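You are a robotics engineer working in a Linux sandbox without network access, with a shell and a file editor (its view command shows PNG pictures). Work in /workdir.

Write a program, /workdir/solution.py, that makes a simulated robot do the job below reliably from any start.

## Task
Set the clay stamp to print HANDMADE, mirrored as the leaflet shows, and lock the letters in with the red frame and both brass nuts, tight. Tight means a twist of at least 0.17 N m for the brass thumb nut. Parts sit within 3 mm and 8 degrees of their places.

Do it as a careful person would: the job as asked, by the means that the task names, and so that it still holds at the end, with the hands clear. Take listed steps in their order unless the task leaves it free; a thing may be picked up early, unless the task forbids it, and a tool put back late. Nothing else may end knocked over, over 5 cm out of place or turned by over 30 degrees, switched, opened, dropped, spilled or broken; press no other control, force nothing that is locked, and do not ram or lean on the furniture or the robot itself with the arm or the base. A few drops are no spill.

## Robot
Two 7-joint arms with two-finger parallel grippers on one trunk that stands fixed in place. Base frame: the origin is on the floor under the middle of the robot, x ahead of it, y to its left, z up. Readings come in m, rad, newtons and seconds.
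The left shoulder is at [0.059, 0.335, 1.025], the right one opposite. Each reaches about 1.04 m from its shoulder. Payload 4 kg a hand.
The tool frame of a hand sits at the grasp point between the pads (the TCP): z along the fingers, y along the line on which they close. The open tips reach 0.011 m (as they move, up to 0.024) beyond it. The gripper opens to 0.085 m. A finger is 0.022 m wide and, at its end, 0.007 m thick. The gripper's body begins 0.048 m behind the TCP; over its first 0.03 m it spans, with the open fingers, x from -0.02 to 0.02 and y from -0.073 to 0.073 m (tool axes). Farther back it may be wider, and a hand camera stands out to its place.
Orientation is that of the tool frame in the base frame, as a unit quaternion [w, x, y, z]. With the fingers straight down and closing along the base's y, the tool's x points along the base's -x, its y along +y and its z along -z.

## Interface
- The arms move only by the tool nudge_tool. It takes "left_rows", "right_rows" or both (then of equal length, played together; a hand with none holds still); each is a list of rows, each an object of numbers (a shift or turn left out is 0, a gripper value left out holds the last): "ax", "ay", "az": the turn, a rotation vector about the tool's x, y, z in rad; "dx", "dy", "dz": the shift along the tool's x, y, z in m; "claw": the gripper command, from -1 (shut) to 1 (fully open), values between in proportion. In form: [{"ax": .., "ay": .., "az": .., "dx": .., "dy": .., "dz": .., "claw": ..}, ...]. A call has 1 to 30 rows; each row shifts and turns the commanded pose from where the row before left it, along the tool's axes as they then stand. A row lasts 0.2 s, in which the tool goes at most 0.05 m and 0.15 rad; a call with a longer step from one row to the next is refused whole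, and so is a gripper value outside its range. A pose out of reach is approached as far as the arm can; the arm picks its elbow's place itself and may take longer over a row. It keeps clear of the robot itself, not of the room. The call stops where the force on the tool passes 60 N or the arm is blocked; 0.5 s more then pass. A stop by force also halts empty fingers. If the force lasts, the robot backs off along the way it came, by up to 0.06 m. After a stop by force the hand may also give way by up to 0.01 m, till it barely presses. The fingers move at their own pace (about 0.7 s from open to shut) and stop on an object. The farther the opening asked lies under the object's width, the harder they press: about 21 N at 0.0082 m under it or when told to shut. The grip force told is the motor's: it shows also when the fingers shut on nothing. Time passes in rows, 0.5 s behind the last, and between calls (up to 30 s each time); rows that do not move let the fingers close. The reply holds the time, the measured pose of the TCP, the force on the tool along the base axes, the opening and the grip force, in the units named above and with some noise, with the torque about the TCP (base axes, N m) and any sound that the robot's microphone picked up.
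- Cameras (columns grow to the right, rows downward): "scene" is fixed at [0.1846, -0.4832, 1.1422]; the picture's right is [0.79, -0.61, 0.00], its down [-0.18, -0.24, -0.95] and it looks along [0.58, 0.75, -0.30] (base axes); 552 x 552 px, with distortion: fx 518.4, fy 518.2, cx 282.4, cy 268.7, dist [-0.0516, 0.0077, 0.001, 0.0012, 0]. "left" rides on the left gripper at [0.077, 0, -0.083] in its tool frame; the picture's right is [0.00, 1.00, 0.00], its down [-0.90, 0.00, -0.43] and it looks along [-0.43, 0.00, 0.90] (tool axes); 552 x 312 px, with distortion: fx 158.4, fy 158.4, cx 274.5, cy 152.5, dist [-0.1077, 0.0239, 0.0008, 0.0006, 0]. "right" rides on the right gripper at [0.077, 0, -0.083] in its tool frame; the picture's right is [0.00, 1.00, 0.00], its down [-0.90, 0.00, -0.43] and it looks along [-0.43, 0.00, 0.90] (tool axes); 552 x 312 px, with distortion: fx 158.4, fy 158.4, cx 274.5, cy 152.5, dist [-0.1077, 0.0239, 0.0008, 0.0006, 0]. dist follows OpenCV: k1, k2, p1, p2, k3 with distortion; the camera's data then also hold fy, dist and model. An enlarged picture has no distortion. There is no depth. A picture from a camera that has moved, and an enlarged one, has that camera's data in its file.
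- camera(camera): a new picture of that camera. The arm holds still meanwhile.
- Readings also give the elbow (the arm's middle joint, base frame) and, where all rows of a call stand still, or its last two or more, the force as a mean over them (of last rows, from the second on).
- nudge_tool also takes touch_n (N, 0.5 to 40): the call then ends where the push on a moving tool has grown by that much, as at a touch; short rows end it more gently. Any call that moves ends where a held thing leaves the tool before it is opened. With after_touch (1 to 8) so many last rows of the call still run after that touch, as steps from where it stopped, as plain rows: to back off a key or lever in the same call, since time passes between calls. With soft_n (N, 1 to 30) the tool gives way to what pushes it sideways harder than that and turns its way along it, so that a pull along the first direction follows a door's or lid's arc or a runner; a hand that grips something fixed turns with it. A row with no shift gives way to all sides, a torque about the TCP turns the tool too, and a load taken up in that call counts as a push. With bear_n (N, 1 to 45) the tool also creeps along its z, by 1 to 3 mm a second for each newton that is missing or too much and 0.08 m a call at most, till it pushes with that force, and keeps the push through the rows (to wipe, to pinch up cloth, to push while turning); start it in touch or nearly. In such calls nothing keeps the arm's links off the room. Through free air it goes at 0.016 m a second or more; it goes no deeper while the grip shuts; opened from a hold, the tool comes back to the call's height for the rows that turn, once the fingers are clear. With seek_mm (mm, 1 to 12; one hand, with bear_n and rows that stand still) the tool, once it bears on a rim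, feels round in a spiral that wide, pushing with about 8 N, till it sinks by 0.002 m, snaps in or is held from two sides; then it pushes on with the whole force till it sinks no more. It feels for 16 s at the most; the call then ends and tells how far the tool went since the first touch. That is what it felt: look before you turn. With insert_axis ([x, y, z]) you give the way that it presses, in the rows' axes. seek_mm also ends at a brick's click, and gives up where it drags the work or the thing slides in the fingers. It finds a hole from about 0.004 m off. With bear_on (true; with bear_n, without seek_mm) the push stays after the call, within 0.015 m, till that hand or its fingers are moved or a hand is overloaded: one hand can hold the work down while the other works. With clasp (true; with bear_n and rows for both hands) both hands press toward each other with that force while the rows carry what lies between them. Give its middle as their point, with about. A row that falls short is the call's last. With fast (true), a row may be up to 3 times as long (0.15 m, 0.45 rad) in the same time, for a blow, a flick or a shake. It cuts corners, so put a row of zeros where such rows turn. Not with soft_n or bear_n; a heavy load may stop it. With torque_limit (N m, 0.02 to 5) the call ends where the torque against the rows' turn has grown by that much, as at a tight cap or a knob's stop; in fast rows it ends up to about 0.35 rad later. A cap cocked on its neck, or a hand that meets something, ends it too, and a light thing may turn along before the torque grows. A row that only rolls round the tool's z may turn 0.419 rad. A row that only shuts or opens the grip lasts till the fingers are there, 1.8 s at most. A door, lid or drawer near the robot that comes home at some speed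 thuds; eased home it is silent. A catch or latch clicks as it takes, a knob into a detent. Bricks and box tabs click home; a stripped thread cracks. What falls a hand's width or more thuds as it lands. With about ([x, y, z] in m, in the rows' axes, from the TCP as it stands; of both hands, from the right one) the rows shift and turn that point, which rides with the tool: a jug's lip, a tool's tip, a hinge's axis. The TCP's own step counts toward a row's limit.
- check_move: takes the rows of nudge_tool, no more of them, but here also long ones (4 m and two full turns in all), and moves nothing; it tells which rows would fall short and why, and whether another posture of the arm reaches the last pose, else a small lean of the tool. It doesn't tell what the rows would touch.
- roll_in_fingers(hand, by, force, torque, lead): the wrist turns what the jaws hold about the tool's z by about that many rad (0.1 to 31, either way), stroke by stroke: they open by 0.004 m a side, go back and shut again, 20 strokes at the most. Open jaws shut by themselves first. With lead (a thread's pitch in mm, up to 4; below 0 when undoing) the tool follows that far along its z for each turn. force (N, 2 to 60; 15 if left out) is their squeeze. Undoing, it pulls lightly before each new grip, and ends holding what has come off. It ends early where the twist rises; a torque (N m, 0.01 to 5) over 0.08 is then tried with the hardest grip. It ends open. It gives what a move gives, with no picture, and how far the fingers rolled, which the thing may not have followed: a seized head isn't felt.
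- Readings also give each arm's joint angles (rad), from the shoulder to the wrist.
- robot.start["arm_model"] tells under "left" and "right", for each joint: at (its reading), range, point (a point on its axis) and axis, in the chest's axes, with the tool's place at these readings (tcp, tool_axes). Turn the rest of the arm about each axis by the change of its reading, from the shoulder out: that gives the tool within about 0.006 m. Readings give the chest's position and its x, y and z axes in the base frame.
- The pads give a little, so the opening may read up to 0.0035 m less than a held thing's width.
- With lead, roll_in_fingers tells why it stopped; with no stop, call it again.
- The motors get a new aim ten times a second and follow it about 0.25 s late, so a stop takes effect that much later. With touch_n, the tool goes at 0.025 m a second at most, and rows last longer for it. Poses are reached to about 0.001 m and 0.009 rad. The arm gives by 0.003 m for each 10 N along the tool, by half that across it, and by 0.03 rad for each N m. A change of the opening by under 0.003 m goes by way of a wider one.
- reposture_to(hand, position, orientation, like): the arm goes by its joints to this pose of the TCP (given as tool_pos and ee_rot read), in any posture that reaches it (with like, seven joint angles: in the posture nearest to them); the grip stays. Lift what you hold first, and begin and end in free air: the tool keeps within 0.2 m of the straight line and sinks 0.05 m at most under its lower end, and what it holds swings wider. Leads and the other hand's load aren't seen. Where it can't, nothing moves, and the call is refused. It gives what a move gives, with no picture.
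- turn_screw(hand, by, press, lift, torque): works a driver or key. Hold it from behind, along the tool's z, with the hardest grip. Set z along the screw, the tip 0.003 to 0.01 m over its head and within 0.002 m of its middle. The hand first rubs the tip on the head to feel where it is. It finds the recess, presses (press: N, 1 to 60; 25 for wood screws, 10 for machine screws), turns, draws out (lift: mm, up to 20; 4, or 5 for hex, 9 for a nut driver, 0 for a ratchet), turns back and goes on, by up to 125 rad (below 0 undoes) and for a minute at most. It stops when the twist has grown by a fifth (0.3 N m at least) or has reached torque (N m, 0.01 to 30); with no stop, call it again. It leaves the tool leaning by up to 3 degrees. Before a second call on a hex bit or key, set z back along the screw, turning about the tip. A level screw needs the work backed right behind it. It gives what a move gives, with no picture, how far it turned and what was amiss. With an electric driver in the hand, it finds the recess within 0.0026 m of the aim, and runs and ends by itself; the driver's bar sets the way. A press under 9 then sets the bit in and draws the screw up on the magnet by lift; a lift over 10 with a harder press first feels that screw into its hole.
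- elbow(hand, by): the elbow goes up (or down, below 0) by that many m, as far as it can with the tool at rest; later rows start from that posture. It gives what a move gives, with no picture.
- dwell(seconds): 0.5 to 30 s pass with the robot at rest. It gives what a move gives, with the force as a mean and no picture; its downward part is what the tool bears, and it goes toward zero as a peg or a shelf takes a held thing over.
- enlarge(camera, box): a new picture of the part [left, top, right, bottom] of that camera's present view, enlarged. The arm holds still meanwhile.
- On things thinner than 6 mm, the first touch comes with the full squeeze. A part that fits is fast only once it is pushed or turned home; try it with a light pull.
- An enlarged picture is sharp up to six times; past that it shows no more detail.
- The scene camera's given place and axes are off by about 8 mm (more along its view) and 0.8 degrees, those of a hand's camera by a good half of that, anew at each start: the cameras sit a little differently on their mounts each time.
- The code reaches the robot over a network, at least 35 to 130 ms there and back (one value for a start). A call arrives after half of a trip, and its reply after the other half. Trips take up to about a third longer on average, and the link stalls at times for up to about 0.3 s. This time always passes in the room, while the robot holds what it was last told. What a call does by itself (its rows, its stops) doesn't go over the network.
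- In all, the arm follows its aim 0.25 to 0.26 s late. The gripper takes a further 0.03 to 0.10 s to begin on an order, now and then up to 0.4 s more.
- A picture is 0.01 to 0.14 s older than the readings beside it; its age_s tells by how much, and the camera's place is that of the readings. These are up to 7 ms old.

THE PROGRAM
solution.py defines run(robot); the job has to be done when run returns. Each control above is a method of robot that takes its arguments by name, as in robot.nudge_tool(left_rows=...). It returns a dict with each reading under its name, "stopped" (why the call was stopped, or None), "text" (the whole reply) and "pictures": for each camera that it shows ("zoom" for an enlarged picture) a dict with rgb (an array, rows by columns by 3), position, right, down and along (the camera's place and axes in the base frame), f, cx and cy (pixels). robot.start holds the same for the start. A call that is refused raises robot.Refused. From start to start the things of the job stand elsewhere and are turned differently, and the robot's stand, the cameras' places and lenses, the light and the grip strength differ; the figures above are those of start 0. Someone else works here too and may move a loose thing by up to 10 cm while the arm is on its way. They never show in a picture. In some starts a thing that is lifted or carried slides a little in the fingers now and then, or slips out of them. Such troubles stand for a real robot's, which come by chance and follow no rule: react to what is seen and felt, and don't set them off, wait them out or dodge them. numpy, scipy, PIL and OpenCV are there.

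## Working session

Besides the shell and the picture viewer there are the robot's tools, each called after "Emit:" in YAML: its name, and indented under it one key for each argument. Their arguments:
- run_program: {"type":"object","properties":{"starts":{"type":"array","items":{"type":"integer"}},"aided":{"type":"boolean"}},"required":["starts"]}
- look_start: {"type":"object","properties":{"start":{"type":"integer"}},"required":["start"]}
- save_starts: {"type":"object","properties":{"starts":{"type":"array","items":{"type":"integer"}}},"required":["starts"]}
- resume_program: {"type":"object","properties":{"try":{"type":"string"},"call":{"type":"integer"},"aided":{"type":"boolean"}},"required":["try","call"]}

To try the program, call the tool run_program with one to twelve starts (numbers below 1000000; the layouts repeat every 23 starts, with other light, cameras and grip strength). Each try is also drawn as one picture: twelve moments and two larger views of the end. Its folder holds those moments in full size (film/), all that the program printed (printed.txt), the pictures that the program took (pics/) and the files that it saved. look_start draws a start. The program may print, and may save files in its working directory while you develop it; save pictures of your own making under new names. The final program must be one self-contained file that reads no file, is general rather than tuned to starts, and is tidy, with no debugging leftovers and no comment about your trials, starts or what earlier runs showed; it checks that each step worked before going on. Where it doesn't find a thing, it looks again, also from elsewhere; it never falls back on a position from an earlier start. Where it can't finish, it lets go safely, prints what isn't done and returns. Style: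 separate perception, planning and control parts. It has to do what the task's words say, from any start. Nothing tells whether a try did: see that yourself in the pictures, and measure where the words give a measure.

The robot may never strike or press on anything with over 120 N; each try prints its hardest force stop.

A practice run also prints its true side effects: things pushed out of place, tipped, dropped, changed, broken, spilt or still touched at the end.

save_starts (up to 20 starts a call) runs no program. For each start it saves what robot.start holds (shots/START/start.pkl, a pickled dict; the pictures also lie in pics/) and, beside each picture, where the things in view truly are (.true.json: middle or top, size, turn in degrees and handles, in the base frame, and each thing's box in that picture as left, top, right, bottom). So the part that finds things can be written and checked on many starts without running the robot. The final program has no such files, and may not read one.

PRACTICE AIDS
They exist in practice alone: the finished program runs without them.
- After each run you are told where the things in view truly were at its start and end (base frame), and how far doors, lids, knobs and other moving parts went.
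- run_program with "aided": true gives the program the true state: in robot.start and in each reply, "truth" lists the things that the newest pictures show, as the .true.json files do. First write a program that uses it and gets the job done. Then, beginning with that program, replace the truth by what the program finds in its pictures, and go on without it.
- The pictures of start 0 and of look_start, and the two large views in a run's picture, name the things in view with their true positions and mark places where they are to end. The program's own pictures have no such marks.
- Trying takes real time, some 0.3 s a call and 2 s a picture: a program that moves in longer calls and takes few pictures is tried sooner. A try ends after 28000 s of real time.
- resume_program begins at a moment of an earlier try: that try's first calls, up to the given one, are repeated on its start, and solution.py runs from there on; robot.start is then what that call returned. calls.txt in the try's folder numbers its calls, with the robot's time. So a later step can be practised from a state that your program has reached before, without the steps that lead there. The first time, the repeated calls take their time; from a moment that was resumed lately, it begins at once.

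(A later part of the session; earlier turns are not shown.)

```bash
cd /workdir && cat src/e_looking.py
```

```text
# ---------------------------------------------------------------- perception: looking for things

class Lookout:
    """Moves the camera about to find and measure the things, and keeps the scene up to date."""

    PLACES = [(0.60, 0.10), (0.76, 0.10), (0.60, -0.08), (0.76, -0.08), (0.60, 0.24), (0.76, 0.24)]
    WORK_AREA = np.array([[0.47, -0.28], [0.95, 0.40]])
    HALF_TURN = np.arange(-180, 0, 2) * DEG

    def __init__(self, hand, camera, scene, planner):
        self.hand, self.camera, self.scene, self.planner = hand, camera, scene, planner

    def go_over(self, point, height, postures=(), **options):
        """Puts the camera straight above the point, in the first posture that reaches."""
        away = self.planner.bearing(point)
        postures = [*postures, Posture(away, CAMERA_TILT), Posture(away, 40 * DEG)]
        tip = self.planner.viewpoint(point, height, self.camera.mount, postures)
        travel(self.hand, tip, self.scene.table + TRAVEL_HEIGHT, rest=2, **options)

    def wide_view(self, place, azimuth=0.0, height=0.29):
        middle = np.r_[place, self.scene.table]
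        ahead = turn(z=azimuth) @ [1, 0, 0]
        self.go_over(middle - 0.02 * ahead, height, [Posture(azimuth, CAMERA_TILT)])
        return self.camera.snap([middle - 0.12 * ahead, middle + 0.18 * ahead])

    def wide_views(self, near):
        """Views of the table, nearest to a point first, then once more from other sides."""
        places = sorted(self.PLACES, key=lambda place: flat_distance(place, near))
        for azimuth, height in ((0.0, 0.29), (-40 * DEG, 0.24)):
            for place in places:
                yield self.wide_view(place, azimuth, height)

    def field(self, view, height, extent):
        """The middle, at a height over the table, and the half size of the work area that a wide view covers."""
        low = np.maximum(self.WORK_AREA[0], view.eye[:2] - extent)
        high = np.minimum(self.WORK_AREA[1], view.eye[:2] + extent)
        return pose([*(low + high) / 2, self.scene.table + height]), (high - low) / 2

    def sight(self, view, model, height, cell, yaws, least, count=1):
        """The poses in a wide view at which the model fits well."""
        found = spot(view, model, *self.field(view, height, 0.28), cell, yaws, count)
        return [refine([view], model, p, LYING_FLAT, 2 * MM).pose for score, p in found if score > least]

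    def sight_patches(self, view, channel):
        return colour_patches(view, channel, *self.field(view, 0.015, 0.24))

    def views_round(self, place):
        """Close views of a place, from straight above and from two sides; and the point on the floor there."""
        views, axes = [], turn(z=self.planner.bearing(place))
        place = np.r_[place[:2], self.scene.floor_at(place)]
        for offset in ([0, 0, 0], [-0.09, 0, 0], [-0.02, 0.1 if place[1] < 0.1 else -0.1, 0]):
            self.go_over(place + axes @ offset, 0.195, opening=FULL_OPENING)
            views.append(self.camera.snap(place + 0.01 * UP, 0.035))
        return views, place

    def search(self, name, near, find):
        for view in self.wide_views(near):
            found = find(view)
            if found:
                return found
        raise Trouble(f"the {name} is nowhere to be seen")

    def sight_tray(self, view):
        return self.sight(view, tray_model(), 0, 2 * MM, self.HALF_TURN, 0.6)

    def sight_holder(self, view):
        return self.sight(view, holder_model(self.scene.filled), 0, MM, self.HALF_TURN, 0.5)

    def sight_frame(self, view):
        for height in (REST_HEIGHT, 0, 2 * REST_HEIGHT):
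            if found := self.sight(view, frame_model(), height, 1.5 * MM, self.HALF_TURN, 0.6):
                return found
        return []

    def sight_nuts(self, view):
        nuts = self.sight(view, nut_model(), 0, MM, [0.0], 0.55, count=2)
        return [nut for nut in nuts if self.is_loose(place_of(nut))]

    def is_loose(self, place):
        return all(flat_distance(place, place_of(self.scene.nut_seat(side))) > 0.02 for side in self.scene.nuts_on)

    def sight_blocks(self, view, thorough=True):
        """Notes the loose blocks in a view; in a thorough one, those that don't show are no longer there."""
        scene = self.scene
        level = scene.table + TRAY_FLOOR
        found = []
        for block in read_blocks(view, view.eye, (0.26, 0.26), level):
            top = apply(block.pose, [0, 0, BLOCK_HEIGHT])
            floor = scene.floor_at(top)
            place = top + (top - view.eye) * (floor - level) / (top - view.eye)[2]
            if all(flat_distance(place, place_of(p)) > 10 * MM for p in scene.set_blocks()):
                found.append(Block(block.letter, level_pose([*place[:2], floor], yaw_of(block.pose))))
        corners = [[x, y, BLOCK_HEIGHT] for x in (-0.012, 0.012) for y in (-0.012, 0.012)]
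        if thorough:
            scene.blocks = [block for block in scene.blocks if not view.sees(apply(block.pose, corners)).all()]
        for block in found:
            scene.note_block(block)
        return found

    def calibrate(self):
        """Finds the camera's error on its mount and the table's height from the letters on the tray."""
        scene, camera = self.scene, self.camera
        middle = apply(scene.tray, [0, 0, TRAY_FLOOR + BLOCK_HEIGHT])
        views = []
        for along, azimuth, lean, distance in CALIBRATION_VIEWS:
            point = middle + along * scene.tray[:3, 0]
            posture = Posture(azimuth * DEG, lean * DEG)
            eye = posture.at([0, 0, 0]) @ camera.mount
            tip = posture.at(point - distance * eye[:3, 2] - place_of(eye))
            if self.planner.reaches(tip, rise=0):
                travel(self.hand, tip, scene.table + TRAVEL_HEIGHT, rest=2, opening=FULL_OPENING)
                views.append(camera.snap(point, 0.36 * distance))
        error, floor, scatter, used = calibrate_mount(views, middle, scene.table + TRAY_FLOOR, camera.mount_error)
        if used < 5 or scatter > 0.4 * MM:
            raise Trouble("the camera could not be calibrated")
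        camera.mount_error, scene.table = error, floor - TRAY_FLOOR

    def survey(self):
        """Finds the tray, calibrates over it, and then finds the rest."""
        scene = self.scene
        scene.tray, = self.search("tray", self.PLACES[0], self.sight_tray)
        self.calibrate()
        self.survey_tray()
        scene.count_blocks()
        scene.spares = [block for block in scene.blocks if block.letter not in WORD]
        scene.holder, = self.search("holder", self.PLACES[1], self.survey_parts)

    def look_along(self, part):
        """Notes the blocks on and about each half of the tray or the holder, with the fingers out of the way."""
        for side in (-1, 1):
            middle = apply(part, [side * 0.07, 0, 0])
            self.go_over(middle - [0.035, 0, 0], 0.25, [Posture(0, CAMERA_TILT)], opening=FULL_OPENING)
            self.sight_blocks(self.camera.snap(middle + BLOCK_HEIGHT * UP, 0.07))

    def survey_tray(self):
        self.scene.tray, = self.search("tray", place_of(self.scene.tray), self.sight_tray)
        self.look_along(self.scene.tray)

    def survey_parts(self, view):
        self.scene.nuts = self.sight_nuts(view) or self.scene.nuts
        self.scene.frame, = self.sight_frame(view) or [self.scene.frame]
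        return self.sight_holder(view)

    def survey_blocks(self):
        """Looks over the holder, the tray and the table between them for loose blocks."""
        self.scene.holder, = self.search("holder", place_of(self.scene.holder), self.sight_holder)
        self.look_along(self.scene.holder)
        self.survey_tray()

    def inspect_block(self, block, postures=()):
        """The block as seen from straight above, or None if it is not there."""
        top = apply(block.pose, [0, 0, BLOCK_HEIGHT])
        self.go_over(top, 0.155, postures, opening=0.05)
        view = self.camera.snap(top, 0.04)
        self.scene.forget_block(block)
        for seen in self.sight_blocks(view):
            if seen.letter == block.letter and flat_distance(place_of(seen.pose), top) < 8 * MM:
                return Block(seen.letter, refine([view], glyph_model(seen.letter), seen.pose, LYING_FLAT, MM).pose)
        return None

    def find_block(self, letter):
        """A loose block with the letter, freshly measured."""
        scene = self.scene

        def wanted(view=None):
            if view is not None:
                self.sight_blocks(view, thorough=False)
            return [block for block in scene.blocks if block.letter == letter]

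        near = place_of(scene.tray)
        for attempt in range(4):
            block = min(wanted() or self.search(f"letter {letter}", near, wanted), key=lambda b: b.pose[1, 3])
            near = place_of(block.pose)
            facing = Posture.of(Posture(yaw_of(self.readable(block).pose)).at(near))._replace(lean=CAMERA_TILT)
            seen = self.inspect_block(block, [] if attempt % 2 else [facing])
            if seen:
                return self.readable(seen)
        raise Trouble(f"the letter {letter} could not be made out")

    def find_fallen_block(self, near):
        """The pose of a block that has fallen over, if one is lacking and can be found."""
        scene, tried = self.scene, []
        if not scene.lacks_blocks():
            return None
        for view in self.wide_views(near):
            self.sight_blocks(view, thorough=False)
            if not scene.lacks_blocks():
                return None
            known = tried + [place_of(p) for p in [block.pose for block in scene.blocks] + scene.set_blocks()]
            places = [p for p in self.sight_patches(view, "cream") if all(flat_distance(p, k) > 16 * MM for k in known)]
            for place in places[:2]:
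                fit = fit_solid(block_solid(), *self.views_round(place))
                print("  fallen", place, place_of(fit.pose), round(tilt_of(fit.pose) / DEG), round(fit.agreement, 2), fit.count)  # DEV
                if fit.agreement > 0.6 and fit.count > 180:
                    return fit.pose
                tried.append(place)
        scene.count_blocks()
        return None

    def readable(self, block):
        """A letter that reads the same upside down is taken the way that needs less turning."""
        if block.letter in SAME_UPSIDE_DOWN and abs(wrap(yaw_of(block.pose) - yaw_of(self.scene.holder))) > np.pi / 2:
            return Block(block.letter, block.pose @ level_pose([0, 0, 0], np.pi))
        return block

    def measure_holder(self, view, index, blockers):
        """Corrects the holder's pose by the neighbours of a pocket; tells whether they were found."""
        scene = self.scene
        into = inverse(pocket_pose(index))
        neighbours = [i for i in range(len(WORD)) if 0 < abs(i - index) <= 2]
        model = moved_model(holder_model(scene.filled, neighbours), into)
        (_, rough), = spot(view, model, scene.pocket(index), 6 * MM, 0.5 * MM, np.arange(-3, 3.1) * DEG)
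        fit = refine([view], model, rough, LYING_FLAT, 1.2 * MM, blockers)
        print("  holder", (1e3 * place_of(inverse(scene.pocket(index)) @ fit.pose))[:2].round(1), round(fit.agreement, 2), fit.count)  # DEV
        if fit.agreement > 0.55 and fit.count > 20:
            scene.holder = fit.pose @ into
        return fit.agreement > 0.55 and fit.count > 20

    def measure_pocket(self, view, index, blockers):
        """Corrects the holder's pose by its first empty pocket; tells whether that was found."""
        scene = self.scene
        blockers = [*blockers, *map(block_box, scene.set_blocks())]
        model = moved_model(holder_model(index, range(max(index - 1, 0), index + 1)), inverse(pocket_pose(index)))
        (score, rough), = spot(view, model, scene.pocket(index), 6 * MM, 0.5 * MM, np.arange(-3, 3.1) * DEG)
        fit = refine([view], model[-1:], rough, LYING_FLAT, MM, blockers)
        before = refine([view], model[-1:], fit.pose @ pose([POCKET_PITCH, 0, 0]), UNTURNED, MM, blockers)
        print("  pocket", (1e3 * place_of(inverse(scene.pocket(index)) @ fit.pose))[:2].round(1), round(score, 2), round(fit.agreement, 2), fit.count, round(before.agreement, 2))  # DEV
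        if score < 0.45 or fit.agreement < 0.7 or fit.count < 22 or (index == 0 and before.agreement > 0.7):
            return False
        scene.holder = fit.pose @ inverse(pocket_pose(index))
        return True

    def letter_sits(self, index):
        """Whether the right letter stands squarely in the pocket."""
        scene, model = self.scene, glyph_model(WORD[index])
        top = apply(scene.pocket(index), [0, 0, BLOCK_HEIGHT])
        self.go_over(top, 0.155, [Posture(yaw_of(scene.holder), CAMERA_TILT)], opening=0.05)
        view = self.camera.snap(top, 0.036)
        if not self.measure_holder(view, index, [block_box(scene.pocket(index))]):
            return False
        (_, rough), = spot(view, model, scene.pocket(index), 4 * MM, 0.4 * MM)
        fit = refine([view], model, rough, LYING_FLAT, MM)
        off = inverse(scene.pocket(index)) @ fit.pose
        print("  sits", (1e3 * place_of(off))[:2].round(2), round(yaw_of(off) / DEG, 1), round(fit.agreement, 2))  # DEV
        return fit.agreement > 0.7 and np.abs(place_of(off)).max() < 2 * MM and abs(yaw_of(off)) < 6 * DEG

    def measure_row(self):
        """Measures the holder along its whole length once the letters are in; tells whether it was found."""
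        scene, views = self.scene, []
        postures = [Posture(yaw_of(scene.holder), lean) for lean in (CAMERA_TILT, 35 * DEG)]
        for along in (0.05, -0.05):
            point = apply(scene.holder, [along, 0, HOLDER_SIZE[2]])
            self.go_over(point, 0.18, postures, opening=FULL_OPENING)
            views.append(self.camera.snap(point, 0.06))
        letters = holder_model(len(WORD))
        (_, rough), = spot(views[0], letters, scene.holder, 6 * MM, 0.5 * MM, np.arange(-2, 2.1, 0.5) * DEG)
        row = refine(views, letters, rough, LYING_FLAT, 1.2 * MM)
        sides = refine(views, holder_sides_model(), row.pose, LYING_FLAT, MM)
        print("  row", round(row.agreement, 2), round(sides.agreement, 2), sides.count, (1e3 * place_of(inverse(row.pose) @ sides.pose)).round(2), round(1e3 * yaw_of(inverse(row.pose) @ sides.pose), 1))  # DEV
        if row.agreement > 0.5:
            scene.holder = sides.pose if sides.agreement > 0.6 else row.pose
        return row.agreement > 0.5

    def find_row(self):
        for _ in range(3):
            if self.measure_row():
                return
            self.scene.holder, = self.search("holder", place_of(self.scene.holder), self.sight_holder)
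        raise Trouble("the row of letters could not be made out")

    def inspect_frame(self, guess):
        """The frame as measured from two places, or None if it is not near the guess."""
        views = []
        for along in (-0.04, 0.04):
            self.go_over(apply(guess, [along, 0, 0]), 0.2, [Posture(0, CAMERA_TILT)], opening=FULL_OPENING)
            views.append(self.camera.snap(slab_points(guess, FRAME_SIZE), 0.012))
        fit = Fit(guess, 0.0, 0)
        for height, tilt in product(np.array([0, 8, -8, 16, -16, 24]) * MM, np.array([0, 25, -25]) * DEG):
            if fit.agreement < 0.93:
                start = raised(guess, height) @ pose(rotation=turn(x=tilt))
                (_, rough), = spot(views[0], frame_model(), start, 20 * MM, MM, np.arange(-5, 5.1) * DEG)
                for freedom, radius in ((AT_ANY_HEIGHT, 4 * MM), (ANYHOW, 4 * MM)):
                    rough = refine(views, frame_model(), rough, freedom, radius).pose
                fit = max(fit, refine(views, frame_model(), rough, ANYHOW, 2 * MM), key=lambda f: f.count)
        print("  frame", place_of(fit.pose).round(4), (rotation_vector(fit.pose[:3, :3]) / DEG).round(2), round(tilt_of(fit.pose) / DEG, 2), round(fit.agreement, 2), fit.count)  # DEV
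        return fit.pose if fit.agreement > 0.5 and fit.count > 150 else None

    def find_frame(self):
        """The frame's pose, freshly measured."""
        scene = self.scene
        for _ in range(3):
            if scene.frame is None:
                scene.frame, = self.search("frame", self.PLACES[1], self.sight_frame)
            scene.frame = self.inspect_frame(scene.frame)
            if scene.frame is not None:
                return scene.frame
        raise Trouble("the frame could not be made out")

    def frame_sits(self):
        """Whether the frame lies flat on the holder, round the letters."""
        scene, seat = self.scene, self.scene.frame_seat()
        scene.frame = self.inspect_frame(seat)
        if scene.frame is None or not lies_level(scene.frame, FRAME_SIZE, seat[2, 3], 2.5 * MM):
            return False
        scene.frame = level_pose([*scene.frame[:2, 3], seat[2, 3]], yaw_of(scene.frame))
        return True

    def find_nut(self, near):
        """The pose of the loose nut nearest to a point, freshly measured; it may lie any way up."""
        scene, tried = self.scene, []
        for view in chain([None], self.wide_views(near)):
            if view is not None:
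                scene.nuts = self.sight_nuts(view)
            places = sorted(map(place_of, scene.nuts), key=lambda place: flat_distance(place, near))
            for place in places + (self.sight_patches(view, "brass")[:2] if view is not None else []):
                if self.is_loose(place) and all(flat_distance(place, other) > 15 * MM for other in tried):
                    tried.append(place)
                    scene.nuts = [nut for nut in scene.nuts if flat_distance(place_of(nut), place) > 15 * MM]
                    if (nut := self.inspect_nut(place)) is not None:
                        return nut
        raise Trouble("the nut is nowhere to be seen")

    def inspect_nut(self, place):
        views, place = self.views_round(place)
        fit = fit_loose_nut(views, place)
        print("  nut", place_of(fit.pose).round(4), round(tilt_of(fit.pose) / DEG), round(fit.agreement, 2), fit.count)  # DEV
        if fit.agreement < 0.65 or fit.count < 120:
            return None
        if tilt_of(fit.pose) > 13 * DEG:
            return fit.pose
        place = apply(fit.pose, NUT_HEIGHT * UP) - NUT_HEIGHT * UP
        if abs(place[2] - self.scene.floor_at(place)) < 2.5 * MM:
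            place[2] = self.scene.floor_at(place)
        return refine(views[:1], nut_model(), pose(place), UNTURNED, 1.5 * MM).pose

    def measure_frame_end(self, view, side, blockers):
        """Corrects the pose of the fitted frame, and so the holder's, about one of its ends."""
        scene, end = self.scene, pose([side * STUD_OFFSET, 0, 0])
        model = [o._replace(points=o.points[near], normals=o.normals[near])
                 for o in moved_model(frame_model(), inverse(end)) if (near := np.abs(o.points[:, 0]) < 0.06).any()]
        (_, rough), = spot(view, model, scene.frame @ end, 10 * MM, 0.6 * MM, np.arange(-10, 10.1, 2) * DEG)
        fit = refine([view], model, rough, LYING_FLAT, 1.5 * MM, [*blockers, *map(block_box, scene.set_blocks())])
        print("  end", (1e3 * place_of(inverse(scene.frame @ end) @ fit.pose)).round(1), round(yaw_of(fit.pose) / DEG, 2), round(fit.agreement, 2), fit.count)  # DEV
        if fit.agreement > 0.6 and fit.count > 30:
            scene.frame = fit.pose @ inverse(end)
            scene.holder = raised(scene.frame, -HOLDER_SIZE[2])
        return fit.agreement > 0.6 and fit.count > 30

    def find_stud(self, side, posture=None, hold=None):
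        """Looks down on a stud of the framed holder and measures where it is; returns the view."""
        scene = self.scene
        for _ in range(3):
            stud = place_of(scene.nut_seat(side))
            if posture is None:
                self.go_over(stud, 0.18)
            else:
                self.go_over(stud + self.planner.step_back(posture, 0.18), 0.18, [posture])
            view = self.camera.snap(stud, 0.04)
            if self.measure_frame_end(view, side, [] if hold is None else [block_box(self.hand.tip @ hold)]):
                return view
            scene.holder, = self.search("holder", place_of(scene.holder), self.sight_holder)
            scene.frame = scene.frame_seat()
        raise Trouble("the stud could not be made out")

    def nut_on_stud(self, side):
        """The pose of the nut on a stud, or None if the stud is bare."""
        views = [self.find_stud(side)]
        seat = self.scene.nut_seat(side)
        (score, rough), = spot(views[0], nut_model(), raised(seat, 3 * MM), 3 * MM, 0.5 * MM)
        print("  stud", round(score, 2))  # DEV
        if score < 0.4:
            return None
        back = turn(z=self.planner.bearing(place_of(seat))) @ [-0.06, 0, 0]
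        self.go_over(place_of(seat) + back, 0.17)
        views.append(self.camera.snap(place_of(seat), 0.03))
        fit = refine(views, nut_model(), refine(views, nut_model(), rough, FLOATING, 3 * MM).pose, FLOATING, 1.5 * MM)
        print("  nut on stud", (1e3 * (place_of(fit.pose) - place_of(seat))).round(1), round(fit.agreement, 2))  # DEV
        return fit.pose

    def measure_held(self, model, hold, freedom):
        """The fit of a thing between the pads, with its pose given in the tip's frame."""
        points = np.concatenate([outline.points for outline in model])
        ahead = apply(hold, points)[:, 0] > -0.02
        view = self.camera.snap(apply(self.hand.tip @ hold, points[ahead]), 7 * MM)
        tip = self.camera.tip_at(view)
        (_, rough), = spot(view, model, tip @ hold, 6 * MM, 0.4 * MM, np.arange(-2, 2.1) * DEG if freedom[5] else [0.0])
        if freedom[2]:
            rough = refine([view], model, rough, freedom, 3 * MM).pose
        fit = refine([view], model, rough, freedom, MM)
        return fit._replace(pose=inverse(tip) @ fit.pose)
```

```bash
cd /workdir && cat src/d_control.py dev/stress_frame.py dev/hook.py dev/res.py dev/ed.py dev/build.py dev/inj.py
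```

```text
# ---------------------------------------------------------------- control: the arm and its camera

class Hand:
    """Moves one hand about its tip, always starting from the measured pose."""

    ROW_STEP, ROW_TURN, ROWS_PER_CALL, ROWS_PER_LEG, HOP = 0.04, 0.13, 30, 5, 2.5 * MM

    def __init__(self, robot, side):
        self.robot, self.side = robot, side
        self.reading = robot.start
        self.shoulder = robot.start["chest position"] + SHOULDER_ON_CHEST @ np.array(robot.start["chest axes"])

    def value(self, name):
        return np.array(self.reading[f"{self.side}_{name}"], dtype=float)

    @property
    def tip(self):
        w, x, y, z = self.value("ee_rot")
        axes = Rotation.from_quat([x, y, z, w]).as_matrix()
        return pose(self.value("tool_pos") + TIP_BEYOND_TCP * axes[:, 2], axes)

    @property
    def position(self):
        return place_of(self.tip)

    @property
    def opening(self):
        return float(self.value("gripper_width"))

    def twist(self, axis):
        """The torque on the hand about an upright axis."""
        return (self.value("wrist_torque") + np.cross(self.value("tool_pos") - axis, self.value("ft_force")))[2]

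    def call(self, control, **arguments):
        try:
            self.reading = control(**arguments)
        except self.robot.Refused as refusal:
            raise Trouble(f"the robot refused a move ({refusal})")

    def send(self, rows, **limits):
        """Plays the rows; tells whether they were cut short."""
        for first in range(0, len(rows), self.ROWS_PER_CALL):
            part = {f"{self.side}_rows": rows[first:first + self.ROWS_PER_CALL]}
            self.call(self.robot.nudge_tool, **part, **limits)
            if self.reading["stopped"]:
                return True
        return False

    @staticmethod
    def rows_along(path):
        rows = []
        to_tcp = pose([0, 0, -TIP_BEYOND_TCP])
        for before, after in zip(path, path[1:]):
            step = inverse(before @ to_tcp) @ after @ to_tcp
            numbers = np.r_[place_of(step), rotation_vector(step[:3, :3])]
            rows.append(dict(zip(("dx", "dy", "dz", "ax", "ay", "az"), map(float, numbers))))
        return rows

    def line(self, goal, step):
        start = self.tip
        angles = np.array(Posture.of(start))
        change, shift = np.array(Posture.of(goal)) - angles, place_of(goal) - place_of(start)
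        swing = np.hypot(abs(change[0]) + 0.5 * abs(change[1]) * abs(np.sin(angles[2])), np.linalg.norm(change[1:]))
        count = int(np.ceil(max(np.linalg.norm(shift) / step, swing / self.ROW_TURN, 1)))
        return [Posture(*(angles + t * change)).at(place_of(start) + t * shift) for t in np.linspace(0, 1, count + 1)]

    def move(self, goal, opening=None, step=ROW_STEP, rest=0, **limits):
        """Takes the tip straight to a pose; tells whether the move was cut short."""
        rows = self.rows_along(self.line(goal, step))
        if opening is not None:
            rows[0]["claw"] = self.claw(opening)
        return self.send(rows + [{"dx": 0.0}] * rest, **limits)

    def go_home(self):
        """Brings the arm into a posture from which every joint has room to turn either way."""
        self.move(at_height(self.tip, max(self.position[2], HOME_PLACE[2] - 0.1)))
        self.move(pose(HOME_PLACE, self.tip[:3, :3]))
        tcp = Posture(-np.pi / 2).at(HOME_PLACE) @ pose([0, 0, -TIP_BEYOND_TCP])
        x, y, z, w = map(float, Rotation.from_matrix(tcp[:3, :3]).as_quat())
        self.call(self.robot.reposture_to, hand=self.side, position=place_of(tcp).tolist(),
                  orientation=[w, x, y, z], like=list(HOME_JOINTS))
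        print("home", self.value("joint angles"), self.reading["time_s"], self.reading["stopped"])  # DEV

    def tuck_elbow(self):
        """Raises an elbow that has swung out toward the wall or in toward the trunk."""
        elbow, wrist = self.value("elbow"), apply(self.tip, [0, 0, -WRIST_BEHIND_TIP])
        inward = np.cross(wrist - self.shoulder, UP)
        if elbow[1] > ELBOW_LIMIT or (elbow - self.shoulder) @ inward > ELBOW_SWING * np.linalg.norm(inward):
            self.call(self.robot.elbow, hand=self.side, by=0.2)
            print("   tuck", elbow, self.value("elbow"), self.reading["time_s"], self.reading["stopped"])  # DEV

    def drawn_in(self, tip):
        """The pose, shifted level toward the shoulder if the wrist would be out of reach."""
        x, y, z = apply(tip, [0, 0, -WRIST_BEHIND_TIP]) - self.shoulder
        excess = max(1 - np.sqrt(WRIST_REACH ** 2 - z ** 2) / np.hypot(x, y), 0)
        return pose([-excess * x, -excess * y, 0]) @ tip

    def fly(self, goal, opening=None, step=ROW_STEP, rest=0):
        """Takes the tip to a pose through free air, in legs with an eye on the elbow."""
        path = [self.drawn_in(tip) for tip in self.line(goal, step)]
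        legs = int(np.ceil((len(path) - 1) / self.ROWS_PER_LEG))
        for leg in range(1, legs + 1):
            self.tuck_elbow()
            aim = path[leg * (len(path) - 1) // legs]
            if self.move(aim, opening, step, rest * (leg == legs)):
                raise Trouble(f"a move was cut short ({self.reading['stopped']})")
            if not alike(aim, self.tip, 0.02, 0.1):
                raise Trouble("the arm fell short of a pose")

    def shift(self, offset, step=ROW_STEP, **limits):
        """Adds a shift to the commanded pose; tells whether the move was cut short."""
        count = int(np.ceil(max(np.linalg.norm(offset) / step, 1)))
        dx, dy, dz = map(float, self.tip[:3, :3].T @ offset / count)
        return self.send([{"dx": dx, "dy": dy, "dz": dz}] * count, **limits)

    def settle(self, goal, sideways=0.6 * MM, upward=0.8 * MM, angles=(0.015, 0.015, 0.015), tries=16):
        """Corrects the pose until it is measured to be right; tells whether it is.

        The joints move in steps and ignore tiny commands, so each correction includes a small hop."""
        for attempt in range(tries + 1):
            now = self.tip
            offset = place_of(goal) - place_of(now)
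            twist = rotation_vector(goal[:3, :3] @ now[:3, :3].T)
            miss = max(np.hypot(*offset[:2]) / sideways, abs(offset[2]) / upward, *np.abs(twist) / angles)
            if miss < 1 + max(2 * attempt / tries - 1, 0):
                return True
            if attempt == tries or np.linalg.norm(offset) > 0.03 or np.linalg.norm(twist) > 0.1:
                return False
            gain = max(0.8 / (1 + 0.5 * attempt), 0.35)
            aim = pose(place_of(now) + gain * offset, turn(*(gain * twist)) @ now[:3, :3])
            if self.send(self.rows_along([now, raised(aim, self.HOP), aim])):
                return False

    def lower(self, height, step=2 * MM, touch=3):
        """Goes down until the tip is at the height or something is touched; tells which."""
        return self.shift((height - self.position[2]) * UP, step=step, touch_n=touch)

    def press(self, force, **options):
        """Presses straight down; with seek_mm it feels round in a spiral for a way in."""
        down = [float(v) for v in self.tip[:3, :3].T @ -UP]
        self.send([{"dx": 0.0}] * 3, bear_n=force, insert_axis=down, **options)
        print("  press", options, str(self.reading["stopped"])[29:75], self.reading.get("the left tool went since the first touch"), self.position[2].round(4), self.value("ft_force"))  # DEV

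    def feel_in(self, height, slack):
        """Works the load down into its seat, where the tip is at the height; tells whether it got there."""
        self.lower(height - 4 * MM)
        for options in ({}, {"seek_mm": 1.5}, {"seek_mm": 3}):
            if self.position[2] > height + slack:
                self.press(5, **options)
        print("  felt", round(1e3 * (self.position[2] - height), 1))  # DEV
        return height - 3.3 * MM < self.position[2] < height + slack

    def rise_to(self, height):
        if self.position[2] < height:
            self.shift((height - self.position[2]) * UP, step=0.012)

    def swing(self, axis, angle, lead=0.0, step=ROW_TURN, **limits):
        """Turns the hand about an upright axis, rising by the lead for each turn; tells whether it was cut short."""
        start, count = self.tip, int(np.ceil(abs(angle) / step))
        path = [level_pose(axis + lead * part / (2 * np.pi) * UP, part) @ pose(-axis) @ start
                for part in np.linspace(0, angle, count + 1)]
        return self.send(self.rows_along(path), **limits)

    @staticmethod
    def claw(opening):
        return float(np.clip(2 * opening / FULL_OPENING - 1, -1, 1))

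    def open(self, opening):
        self.send([{"claw": self.claw(opening)}])

    def shut(self):
        self.send([{"claw": -1.0}])
        return self.opening


class Camera:
    """Takes enlarged pictures with the hand's camera."""

    def __init__(self, robot, hand):
        self.robot, self.hand = robot, hand
        self.lens = robot.start["pictures"][hand.side]
        self.mounts = [inverse(hand.tip) @ told_pose(self.lens)]
        self.mount_error, self.white = np.eye(4), None

    @property
    def told_mount(self):
        mean = np.mean(self.mounts, axis=0)
        return pose(place_of(mean), Rotation.from_matrix(mean[:3, :3]).as_matrix())

    @property
    def mount(self):
        return self.told_mount @ self.mount_error

    def tip_at(self, view):
        return view.told @ inverse(self.told_mount)

    def snap(self, points, margin=0.0):
        """A picture enlarged to the points and a margin round them."""
        local = apply(inverse(self.hand.tip @ self.mount), np.atleast_2d(points))
        local = np.concatenate([local + side * margin * axis for axis in np.eye(3)[:2] for side in (-1, 1)])
        lens = self.lens
        flat = np.clip(local[:, :2] / np.maximum(local[:, 2:], 0.02), -1.6, 1.6)
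        square = (flat ** 2).sum(1, keepdims=True)
        distorted = flat * (1 + lens["dist"][0] * square + lens["dist"][1] * square ** 2)
        pixels = distorted * lens["f"] + [lens["cx"], lens["cy"]]
        size = np.array(lens["rgb"].shape[1::-1])
        half = size / 2 * np.clip((np.ptp(pixels, axis=0) / size).max(), 1 / 6, 0.8)
        middle = np.clip((pixels.min(0) + pixels.max(0)) / 2, half, size - half)
        box = [int(round(edge)) for edge in np.r_[middle - half, middle + half]]
        picture = self.robot.enlarge(camera=self.hand.side, box=box)["pictures"]["zoom"]
        self.mounts.append(inverse(self.hand.tip) @ told_pose(picture))
        if self.white is None:
            self.white = white_of(picture)
        return View(picture, gripper_boxes(self.hand.tip, self.hand.opening), self.mount_error, self.white)

def _truth(job):
    job.lookout.wide_view((0.66,0.10),0.0,0.33)
    t=_SHOTS[-1]['truth']; return t if isinstance(t,list) else t.get('things')
def _report(job,T0):
    T=_truth(job); out=[]
    for t in T:
        if 'block' in t['name'] or 'rest' in t['name'] or 'holder' in t['name']:
            o=min((x for x in T0 if x['name']==t['name']),key=lambda x:flat_distance(x['centre'],t['centre']),default=None)
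            if o is None: continue
            d=np.linalg.norm(np.subtract(t['centre'],o['centre'])); dy=abs(wrap((t['yaw']-o['yaw'])*DEG))/DEG
            if d>0.003 or dy>5 or t['tilt']>3: out.append(f"{t['name'].replace('letter ','').replace(' block','')}:{d*1e3:.0f}mm/{dy:.0f}/{t['tilt']}")
    f=[t for t in T if t['name']=='clamp frame']
    return (f"frame {np.round(f[0]['centre'],3).tolist()} yaw {f[0]['yaw']} tilt {f[0]['tilt']} " if f else 'frame ? ')+' '.join(out)
def _drop(job,goal,frac):
    hand=job.hand; path=hand.line(goal,job.CARRY_STEP); k=int(frac*(len(path)-1))
    if k>2: hand.fly(path[k-2],step=job.CARRY_STEP); path=hand.line(goal,job.CARRY_STEP); k=2
    rows=hand.rows_along(path)[:k+3]; k=min(k,len(rows)-1); rows[k]['claw']=hand.claw(hand.opening+.005)
    hand.send(rows); hand.shut()
def _main(robot):
    job=Job(robot); scene,hand,planner,lookout=job.scene,job.hand,job.planner,job.lookout
    for st in job.steps()[:9]:
        if not job.attempt(*st): return
    rng=np.random.default_rng(int(abs(scene.tray[0,3]*1e6))); T0=_truth(job)
    rest=lookout.find_frame(); rest=level_pose(place_of(rest),yaw_of(rest))
    def to_lane(again):
        if again: lookout.frame_sits()
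        job.fetch_frame(); lane=planner.free_lane()
        lane=max((lane,lane@level_pose([0,0,0],np.pi)),key=lambda l:abs(wrap(Posture.of(job.tip_for(l)).azimuth))<1.5)
        job.stand_down(lane,3.5*MM); scene.frame=lane
    def recover(again):
        if not again: job.let_go(); hand.go_home()
        to_lane(True)
    for i in range(5):
        kind=1 if i in (0,2,3) else 2
        try:
            if kind==1:
                frame=lookout.find_frame(); frame=level_pose(place_of(frame),yaw_of(frame)); lane=planner.free_lane()
                grasp,way=planner.rail_grasp(frame,lane if i==0 else rest)
                job.pick(grasp,frame_model(),way,AT_ANY_HEIGHT)
                job.carry(at_height(job.tip_for(rest if i else way),job.safe_height))
                goal=min((lane,lane@level_pose([0,0,0],np.pi)),key=lambda l:abs(wrap(Posture.of(job.tip_for(l)).azimuth)))
            else:
                job.fetch_frame(); hand.rise_to(job.safe_height); goal=scene.frame_seat()
            frac=rng.random()**(1.5 if kind==1 else 1)
            _drop(job,at_height(job.tip_for(goal),job.safe_height),frac)
        except Trouble as e: print('setup trouble',e); frac=-1
        job.mishap=True; job.let_go()
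        print(f'#{i} k{kind} f{frac:.2f}',_report(job,T0))
        if not job.attempt(f'recover{i}',recover): return print('FAILED',_report(job,T0))
        r=_report(job,T0)
        if 'k:' in r or 't:' in r.replace('rest:',''):
            job.attempt(f'tidy{i}',job.tidy_up); print('tidied',_report(job,T0))
    job.attempt('frame',job.fit_frame); job.withdraw()

import pickle as _pk, traceback as _tb, builtins as _bi, inspect as _ins
_LOG=open('log.txt','w'); _NOTE=[]
def print(*a,**k):
    _bi.print(*a,**k,file=_LOG); _LOG.flush()
    t=' '.join(map(str,a))
    if not t.startswith((' ','home','mount')) and 'done at' not in t: _NOTE.append(t[:150])
_SHOTS=[]; _snap=Camera.snap; _run=run; _JOB=[]; _ji=Job.__init__
def _snap2(self,*a,**k):
    rob=self.robot
    class W:
        def enlarge(s,**kw):
            r=rob.enlarge(**kw); s.r=r; return r
    self.robot=w=W()
    try: v=_snap(self,*a,**k)
    finally: self.robot=rob
    z=dict(w.r['pictures']['zoom']); z['rgb']=cv2.imencode('.png',z['rgb'])[1]
    tag=_ins.currentframe().f_back.f_code.co_name
    _bi.print(f"   [{len(_SHOTS)} {tag} {self.hand.reading['time_s']}]",file=_LOG)
    _SHOTS.append(dict(z,tag=tag,tip=self.hand.tip,opening=self.hand.opening,t=self.hand.reading['time_s'],error=self.mount_error,white=self.white,truth=w.r.get('truth')))
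    return v
Camera.snap=_snap2
def _ji2(self,robot): _ji(self,robot); _JOB.append(self)
Job.__init__=_ji2
_STATES=[]; _att=Job.attempt
def _state(self,name):
    _STATES.append((name,self.hand.reading['time_s'],_pk.dumps((self.scene.__dict__|{'blocks':[tuple(b) for b in self.scene.blocks],'spares':[tuple(b) for b in self.scene.spares]},self.camera.mounts,self.camera.mount_error,self.camera.white))))
def _att2(self,name,*a):
    _state(self,name); return _att(self,name,*a)
Job.attempt=_att2
_send=Hand.send; _EL=[0,0]
def _send2(self,rows,**k):
    r=_send(self,rows,**k)
    if self.side=='left': _EL.append(self.value('elbow')[1])
    return r
Hand.send=_send2
def _main(robot): _run(robot)
def run(robot):
    np.set_printoptions(suppress=True,linewidth=200)
    try: _main(robot)
    except Exception: print(_tb.format_exc()); _NOTE.append(_tb.format_exc()[-200:])
    if _JOB: _state(_JOB[0],'end')
    _pk.dump(_SHOTS,open('shots.pkl','wb')); _pk.dump(_STATES,open('states.pkl','wb'))
    _bi.print(' | '.join(_NOTE[-14:]),'elbow',max(_EL[5:]+[0]))
"""usage: res.py run state_name 'code'  -> builds solution.py resuming from the state; prints call number"""
import sys,pickle,base64,subprocess,re
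run,name,code=sys.argv[1:4]
S=pickle.load(open(f'/workdir/runs/{run}/states.pkl','rb'))
st=[s for s in S if s[0].startswith(name)][-1 if name=='end' else 0]
calls=[l.split() for l in open(f'/workdir/runs/{run}/calls.txt')]
n=[int(c[0]) for c in calls if float(c[1])<=st[1]+0.01][-1]
while n<len(calls) and calls[n][3]=='enlarge': n+=1
tail=f'''
def _main(robot):
    import base64
    global STOP_AT_TROUBLE
    if 'left' not in robot.start.get('pictures',{{}}): robot.start.setdefault('pictures',{{}})['left']=robot.camera(camera='left')['pictures']['left']
    job=Job(robot); scene=job.scene; hand=job.hand; lookout=job.lookout; planner=job.planner; camera=job.camera
    d,camera.mounts,camera.mount_error,camera.white=_pk.loads(base64.b64decode({base64.b64encode(st[2])!r}))
    scene.__dict__.update(d); scene.blocks=[Block(*b) for b in scene.blocks]; scene.spares=[Block(*b) for b in scene.spares]
'''+''.join('    '+l+'\n' for l in (open(code).read() if code.endswith('.py') else code).split('\n'))
open('/workdir/dev/_tail.py','w').write(tail)
subprocess.run(['python3','/workdir/dev/build.py','/workdir/dev/_tail.py'],check=True)
print('call',n,'of',len(calls),st[:2])
def sub(p,a,b,c=None):
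    s=open(p).read()
    if c is None:
        assert s.count(a)==1,(p,a,s.count(a)); s=s.replace(a,b)
    else:
        i=s.index(a); j=s.index(b,i) if b else len(s); s=s[:i]+c+s[j:]
    open(p,'w').write(s)
H,P,C,D,L,J=[f'/workdir/src/{n}.py' for n in 'a_head b_perception c_planning d_control e_looking f_job'.split()]
import sys,re
parts=['a_head','b_perception','e_looking','c_planning','d_control','f_job']
s=''.join(open(f'/workdir/src/{p}.py').read() for p in parts)
if 'final' in sys.argv:
    s=''.join(l for l in s.splitlines(True) if '# DEV' not in l)
else:
    s+=open('/workdir/dev/hook.py').read()
    for a in sys.argv[1:]: s+=open(a).read()
open('/workdir/solution.py','w').write(s)
compile(s,'solution.py','exec')

_tu=Job.tip_up
def _tu2(self,solid,fallen):
    t=_SHOTS[-1]['truth']
    if t:
        t=t if isinstance(t,list) else t.get('things')
        c=apply(fallen,solid.middle)
        t=min(t,key=lambda t:flat_distance(t['centre'],c))
        print('  TRUTH',t['name'][:14],t['centre'],t['tilt'],'| fit',c.round(3),round(tilt_of(fallen)/DEG))
    return _tu(self,solid,fallen)
Job.tip_up=_tu2
_pick=Job.pick; _move=Hand.move; _INJ={'left':None,'rng':None,'n':{}}
DROPS={'block':1,'frame':1,'nut':3}; CHANCE={'block':.15,'frame':.4,'nut':.8}
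def _pick2(self,grasp,model,*a):
    _pick(self,grasp,model,*a)
    if _INJ['rng'] is None: _INJ['rng']=np.random.default_rng(int(abs(self.scene.tray[0,3]*1e6)))
    rng=_INJ['rng']; kind={1:'block',2:'nut',4:'frame'}[len(model)]; _INJ['left']=None
    if _INJ['n'].get(kind,0)<DROPS[kind] and rng.random()<CHANCE[kind]: _INJ['left']=rng.integers(1,4); _INJ['kind']=kind
def _move2(self,goal,opening=None,step=Hand.ROW_STEP,rest=0,**limits):
    job=_JOB[0]
    if job.load is None: _INJ['left']=None
    if _INJ['left'] is not None and not limits and self.position[2]>job.safe_height-.01:
        _INJ['left']-=1
        if _INJ['left']==0:
            _INJ['left']=None; _INJ['n'][_INJ['kind']]=_INJ['n'].get(_INJ['kind'],0)+1
            rows=self.rows_along(self.line(goal,step)); k=_INJ['rng'].integers(0,len(rows))
            rows[k]['claw']=self.claw(self.opening+.005)
            self.send(rows[:k+2]); self.shut()
            print('  DROP',_INJ['kind'],self.position.round(3))
            raise Trouble('(test drop)')
    return _move(self,goal,opening,step,rest,**limits)
Job.pick=_pick2; Hand.move=_move2
```

```bash
cd /workdir && ls runs/041_start103 && grep -v '^   \[' runs/041_start103/log.txt | tail -50; ls runs/041_start103/film | tail -5
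```

```text
calls.txt
film
film.png
log.txt
pics
printed.txt
shots.pkl
solution.py
states.pkl
letter 8 (E): done at 401 s
  frame [0.8573 0.0818 0.7532] [ -0.24  -0.27 -89.6 ] 0.32 0.96 626
  frame [0.8572 0.0817 0.7529] [ -0.09  -0.29 -89.6 ] 0.28 0.97 636
  slide [-0.1   1.33 -1.54] 0.6 0.99 0.0111
#0 k1 f0.29 frame [0.779, 0.055, 0.77] yaw -69.0 tilt 20 
home [ 0.183  0.079  0.042  1.686 -0.002  1.374  1.429] 448.2 None
  frame [0.7291 0.1131 0.7297] [ 16.22 -33.45 -89.68] 33.35 0.13 74
  frame [0.7778 0.0546 0.7661] [ -9.74  18.39 -66.51] 19.64 0.98 555
  rail [-69.7  10.7   6.5] [ 0.55720163 -0.02133585  0.75045821]
  slide [ 0.51  1.99 -0.92] 5.3 0.99 0.011
   tuck [ 0.1794 -0.014   1.2324] [0.2259 0.0282 1.2685] 488.6 None
  frame [ 0.5563 -0.021   0.7505] [ 0.51 -0.12 -4.68] 0.53 0.98 571
  row 0.77 0.96 237 [-0.    0.11  0.  ] -2.6
  grasp [-4.7  2.5 -0. ]
  slide [-0.11  0.09 -0.32] 1.4 0.95 0.0422
recover0: done at 525 s
  frame [ 0.5571 -0.0219  0.7507] [ 0.34  0.16 -4.69] 0.38 0.99 581
  row 0.8 0.98 242 [-0.    0.06  0.  ] -3.5
  grasp [-4.7  2.5  0. ]
  slide [-0.54  0.17 -0.72] -7.4 0.93 0.042
#1 k2 f0.94 frame [0.715, 0.103, 0.752] yaw -96.0 tilt 28 
home [ 0.108  0.082 -0.038  1.684  0.007  1.372  1.422] 578.4 None
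  frame [0.747  0.1193 0.7587] [  2.14  -4.42 -96.17] 4.36 0.43 275
  frame [0.7159 0.1031 0.7492] [ 21.85 -24.71 -94.2 ] 29.29 0.97 625
recover1: there is no way to grip the frame
home [ 0.185  0.082  0.049  1.686 -0.007  1.372  1.436] 612.4 None
  frame [0.7484 0.1307 0.7605] [  3.51  -6.04 -96.1 ] 6.2 0.45 274
  frame [0.7158 0.103  0.7493] [ 21.63 -24.43 -94.24] 28.97 0.96 603
recover1: there is no way to grip the frame
home [ 0.187  0.079  0.047  1.688 -0.002  1.37   1.429] 648.1 None
  frame [0.7451 0.1018 0.7585] [  4.15  -5.88 -96.26] 6.38 0.45 276
  frame [0.7159 0.1028 0.7491] [ 21.99 -24.72 -94.2 ] 29.38 0.97 623
recover1: there is no way to grip the frame
home [ 0.22   0.084  0.08   1.681 -0.003  1.377  1.436] 682.2 None
  frame [0.7468 0.117  0.7607] [  4.1   -6.28 -96.12] 6.65 0.43 276
  frame [0.7158 0.103  0.7495] [ 21.86 -24.69 -94.21] 29.28 0.94 591
recover1: there is no way to grip the frame
home [ 0.185  0.084  0.045  1.682 -0.005  1.375  1.431] 717.3 None
  frame [0.7481 0.1304 0.7599] [  2.79  -5.26 -96.15] 5.27 0.46 280
  frame [0.716  0.1031 0.7492] [ 21.89 -24.76 -94.18] 29.34 0.97 625
recover1: there is no way to grip the frame
home [ 0.195  0.086  0.056  1.677 -0.003  1.381  1.435] 751.0 None
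  frame [0.7483 0.1304 0.7592] [  2.67  -5.14 -96.15] 5.13 0.45 277
  frame [0.7159 0.1032 0.7492] [ 21.86 -24.76 -94.16] 29.33 0.96 617
recover1: there is no way to grip the frame
home [ 0.204  0.08   0.066  1.684 -0.003  1.374  1.433] 785.0 None
  frame [0.7484 0.1306 0.7597] [  3.52  -5.81 -96.13] 6.02 0.44 270
  frame [0.7159 0.1029 0.7492] [ 22.   -24.76 -94.2 ] 29.41 0.93 586
recover1: there is no way to grip the frame
FAILED frame [0.715, 0.103, 0.752] yaw -96.0 tilt 28 
07_360s.png
08_500s.png
09_650s.png
10_723s.png
11_813s.png
```

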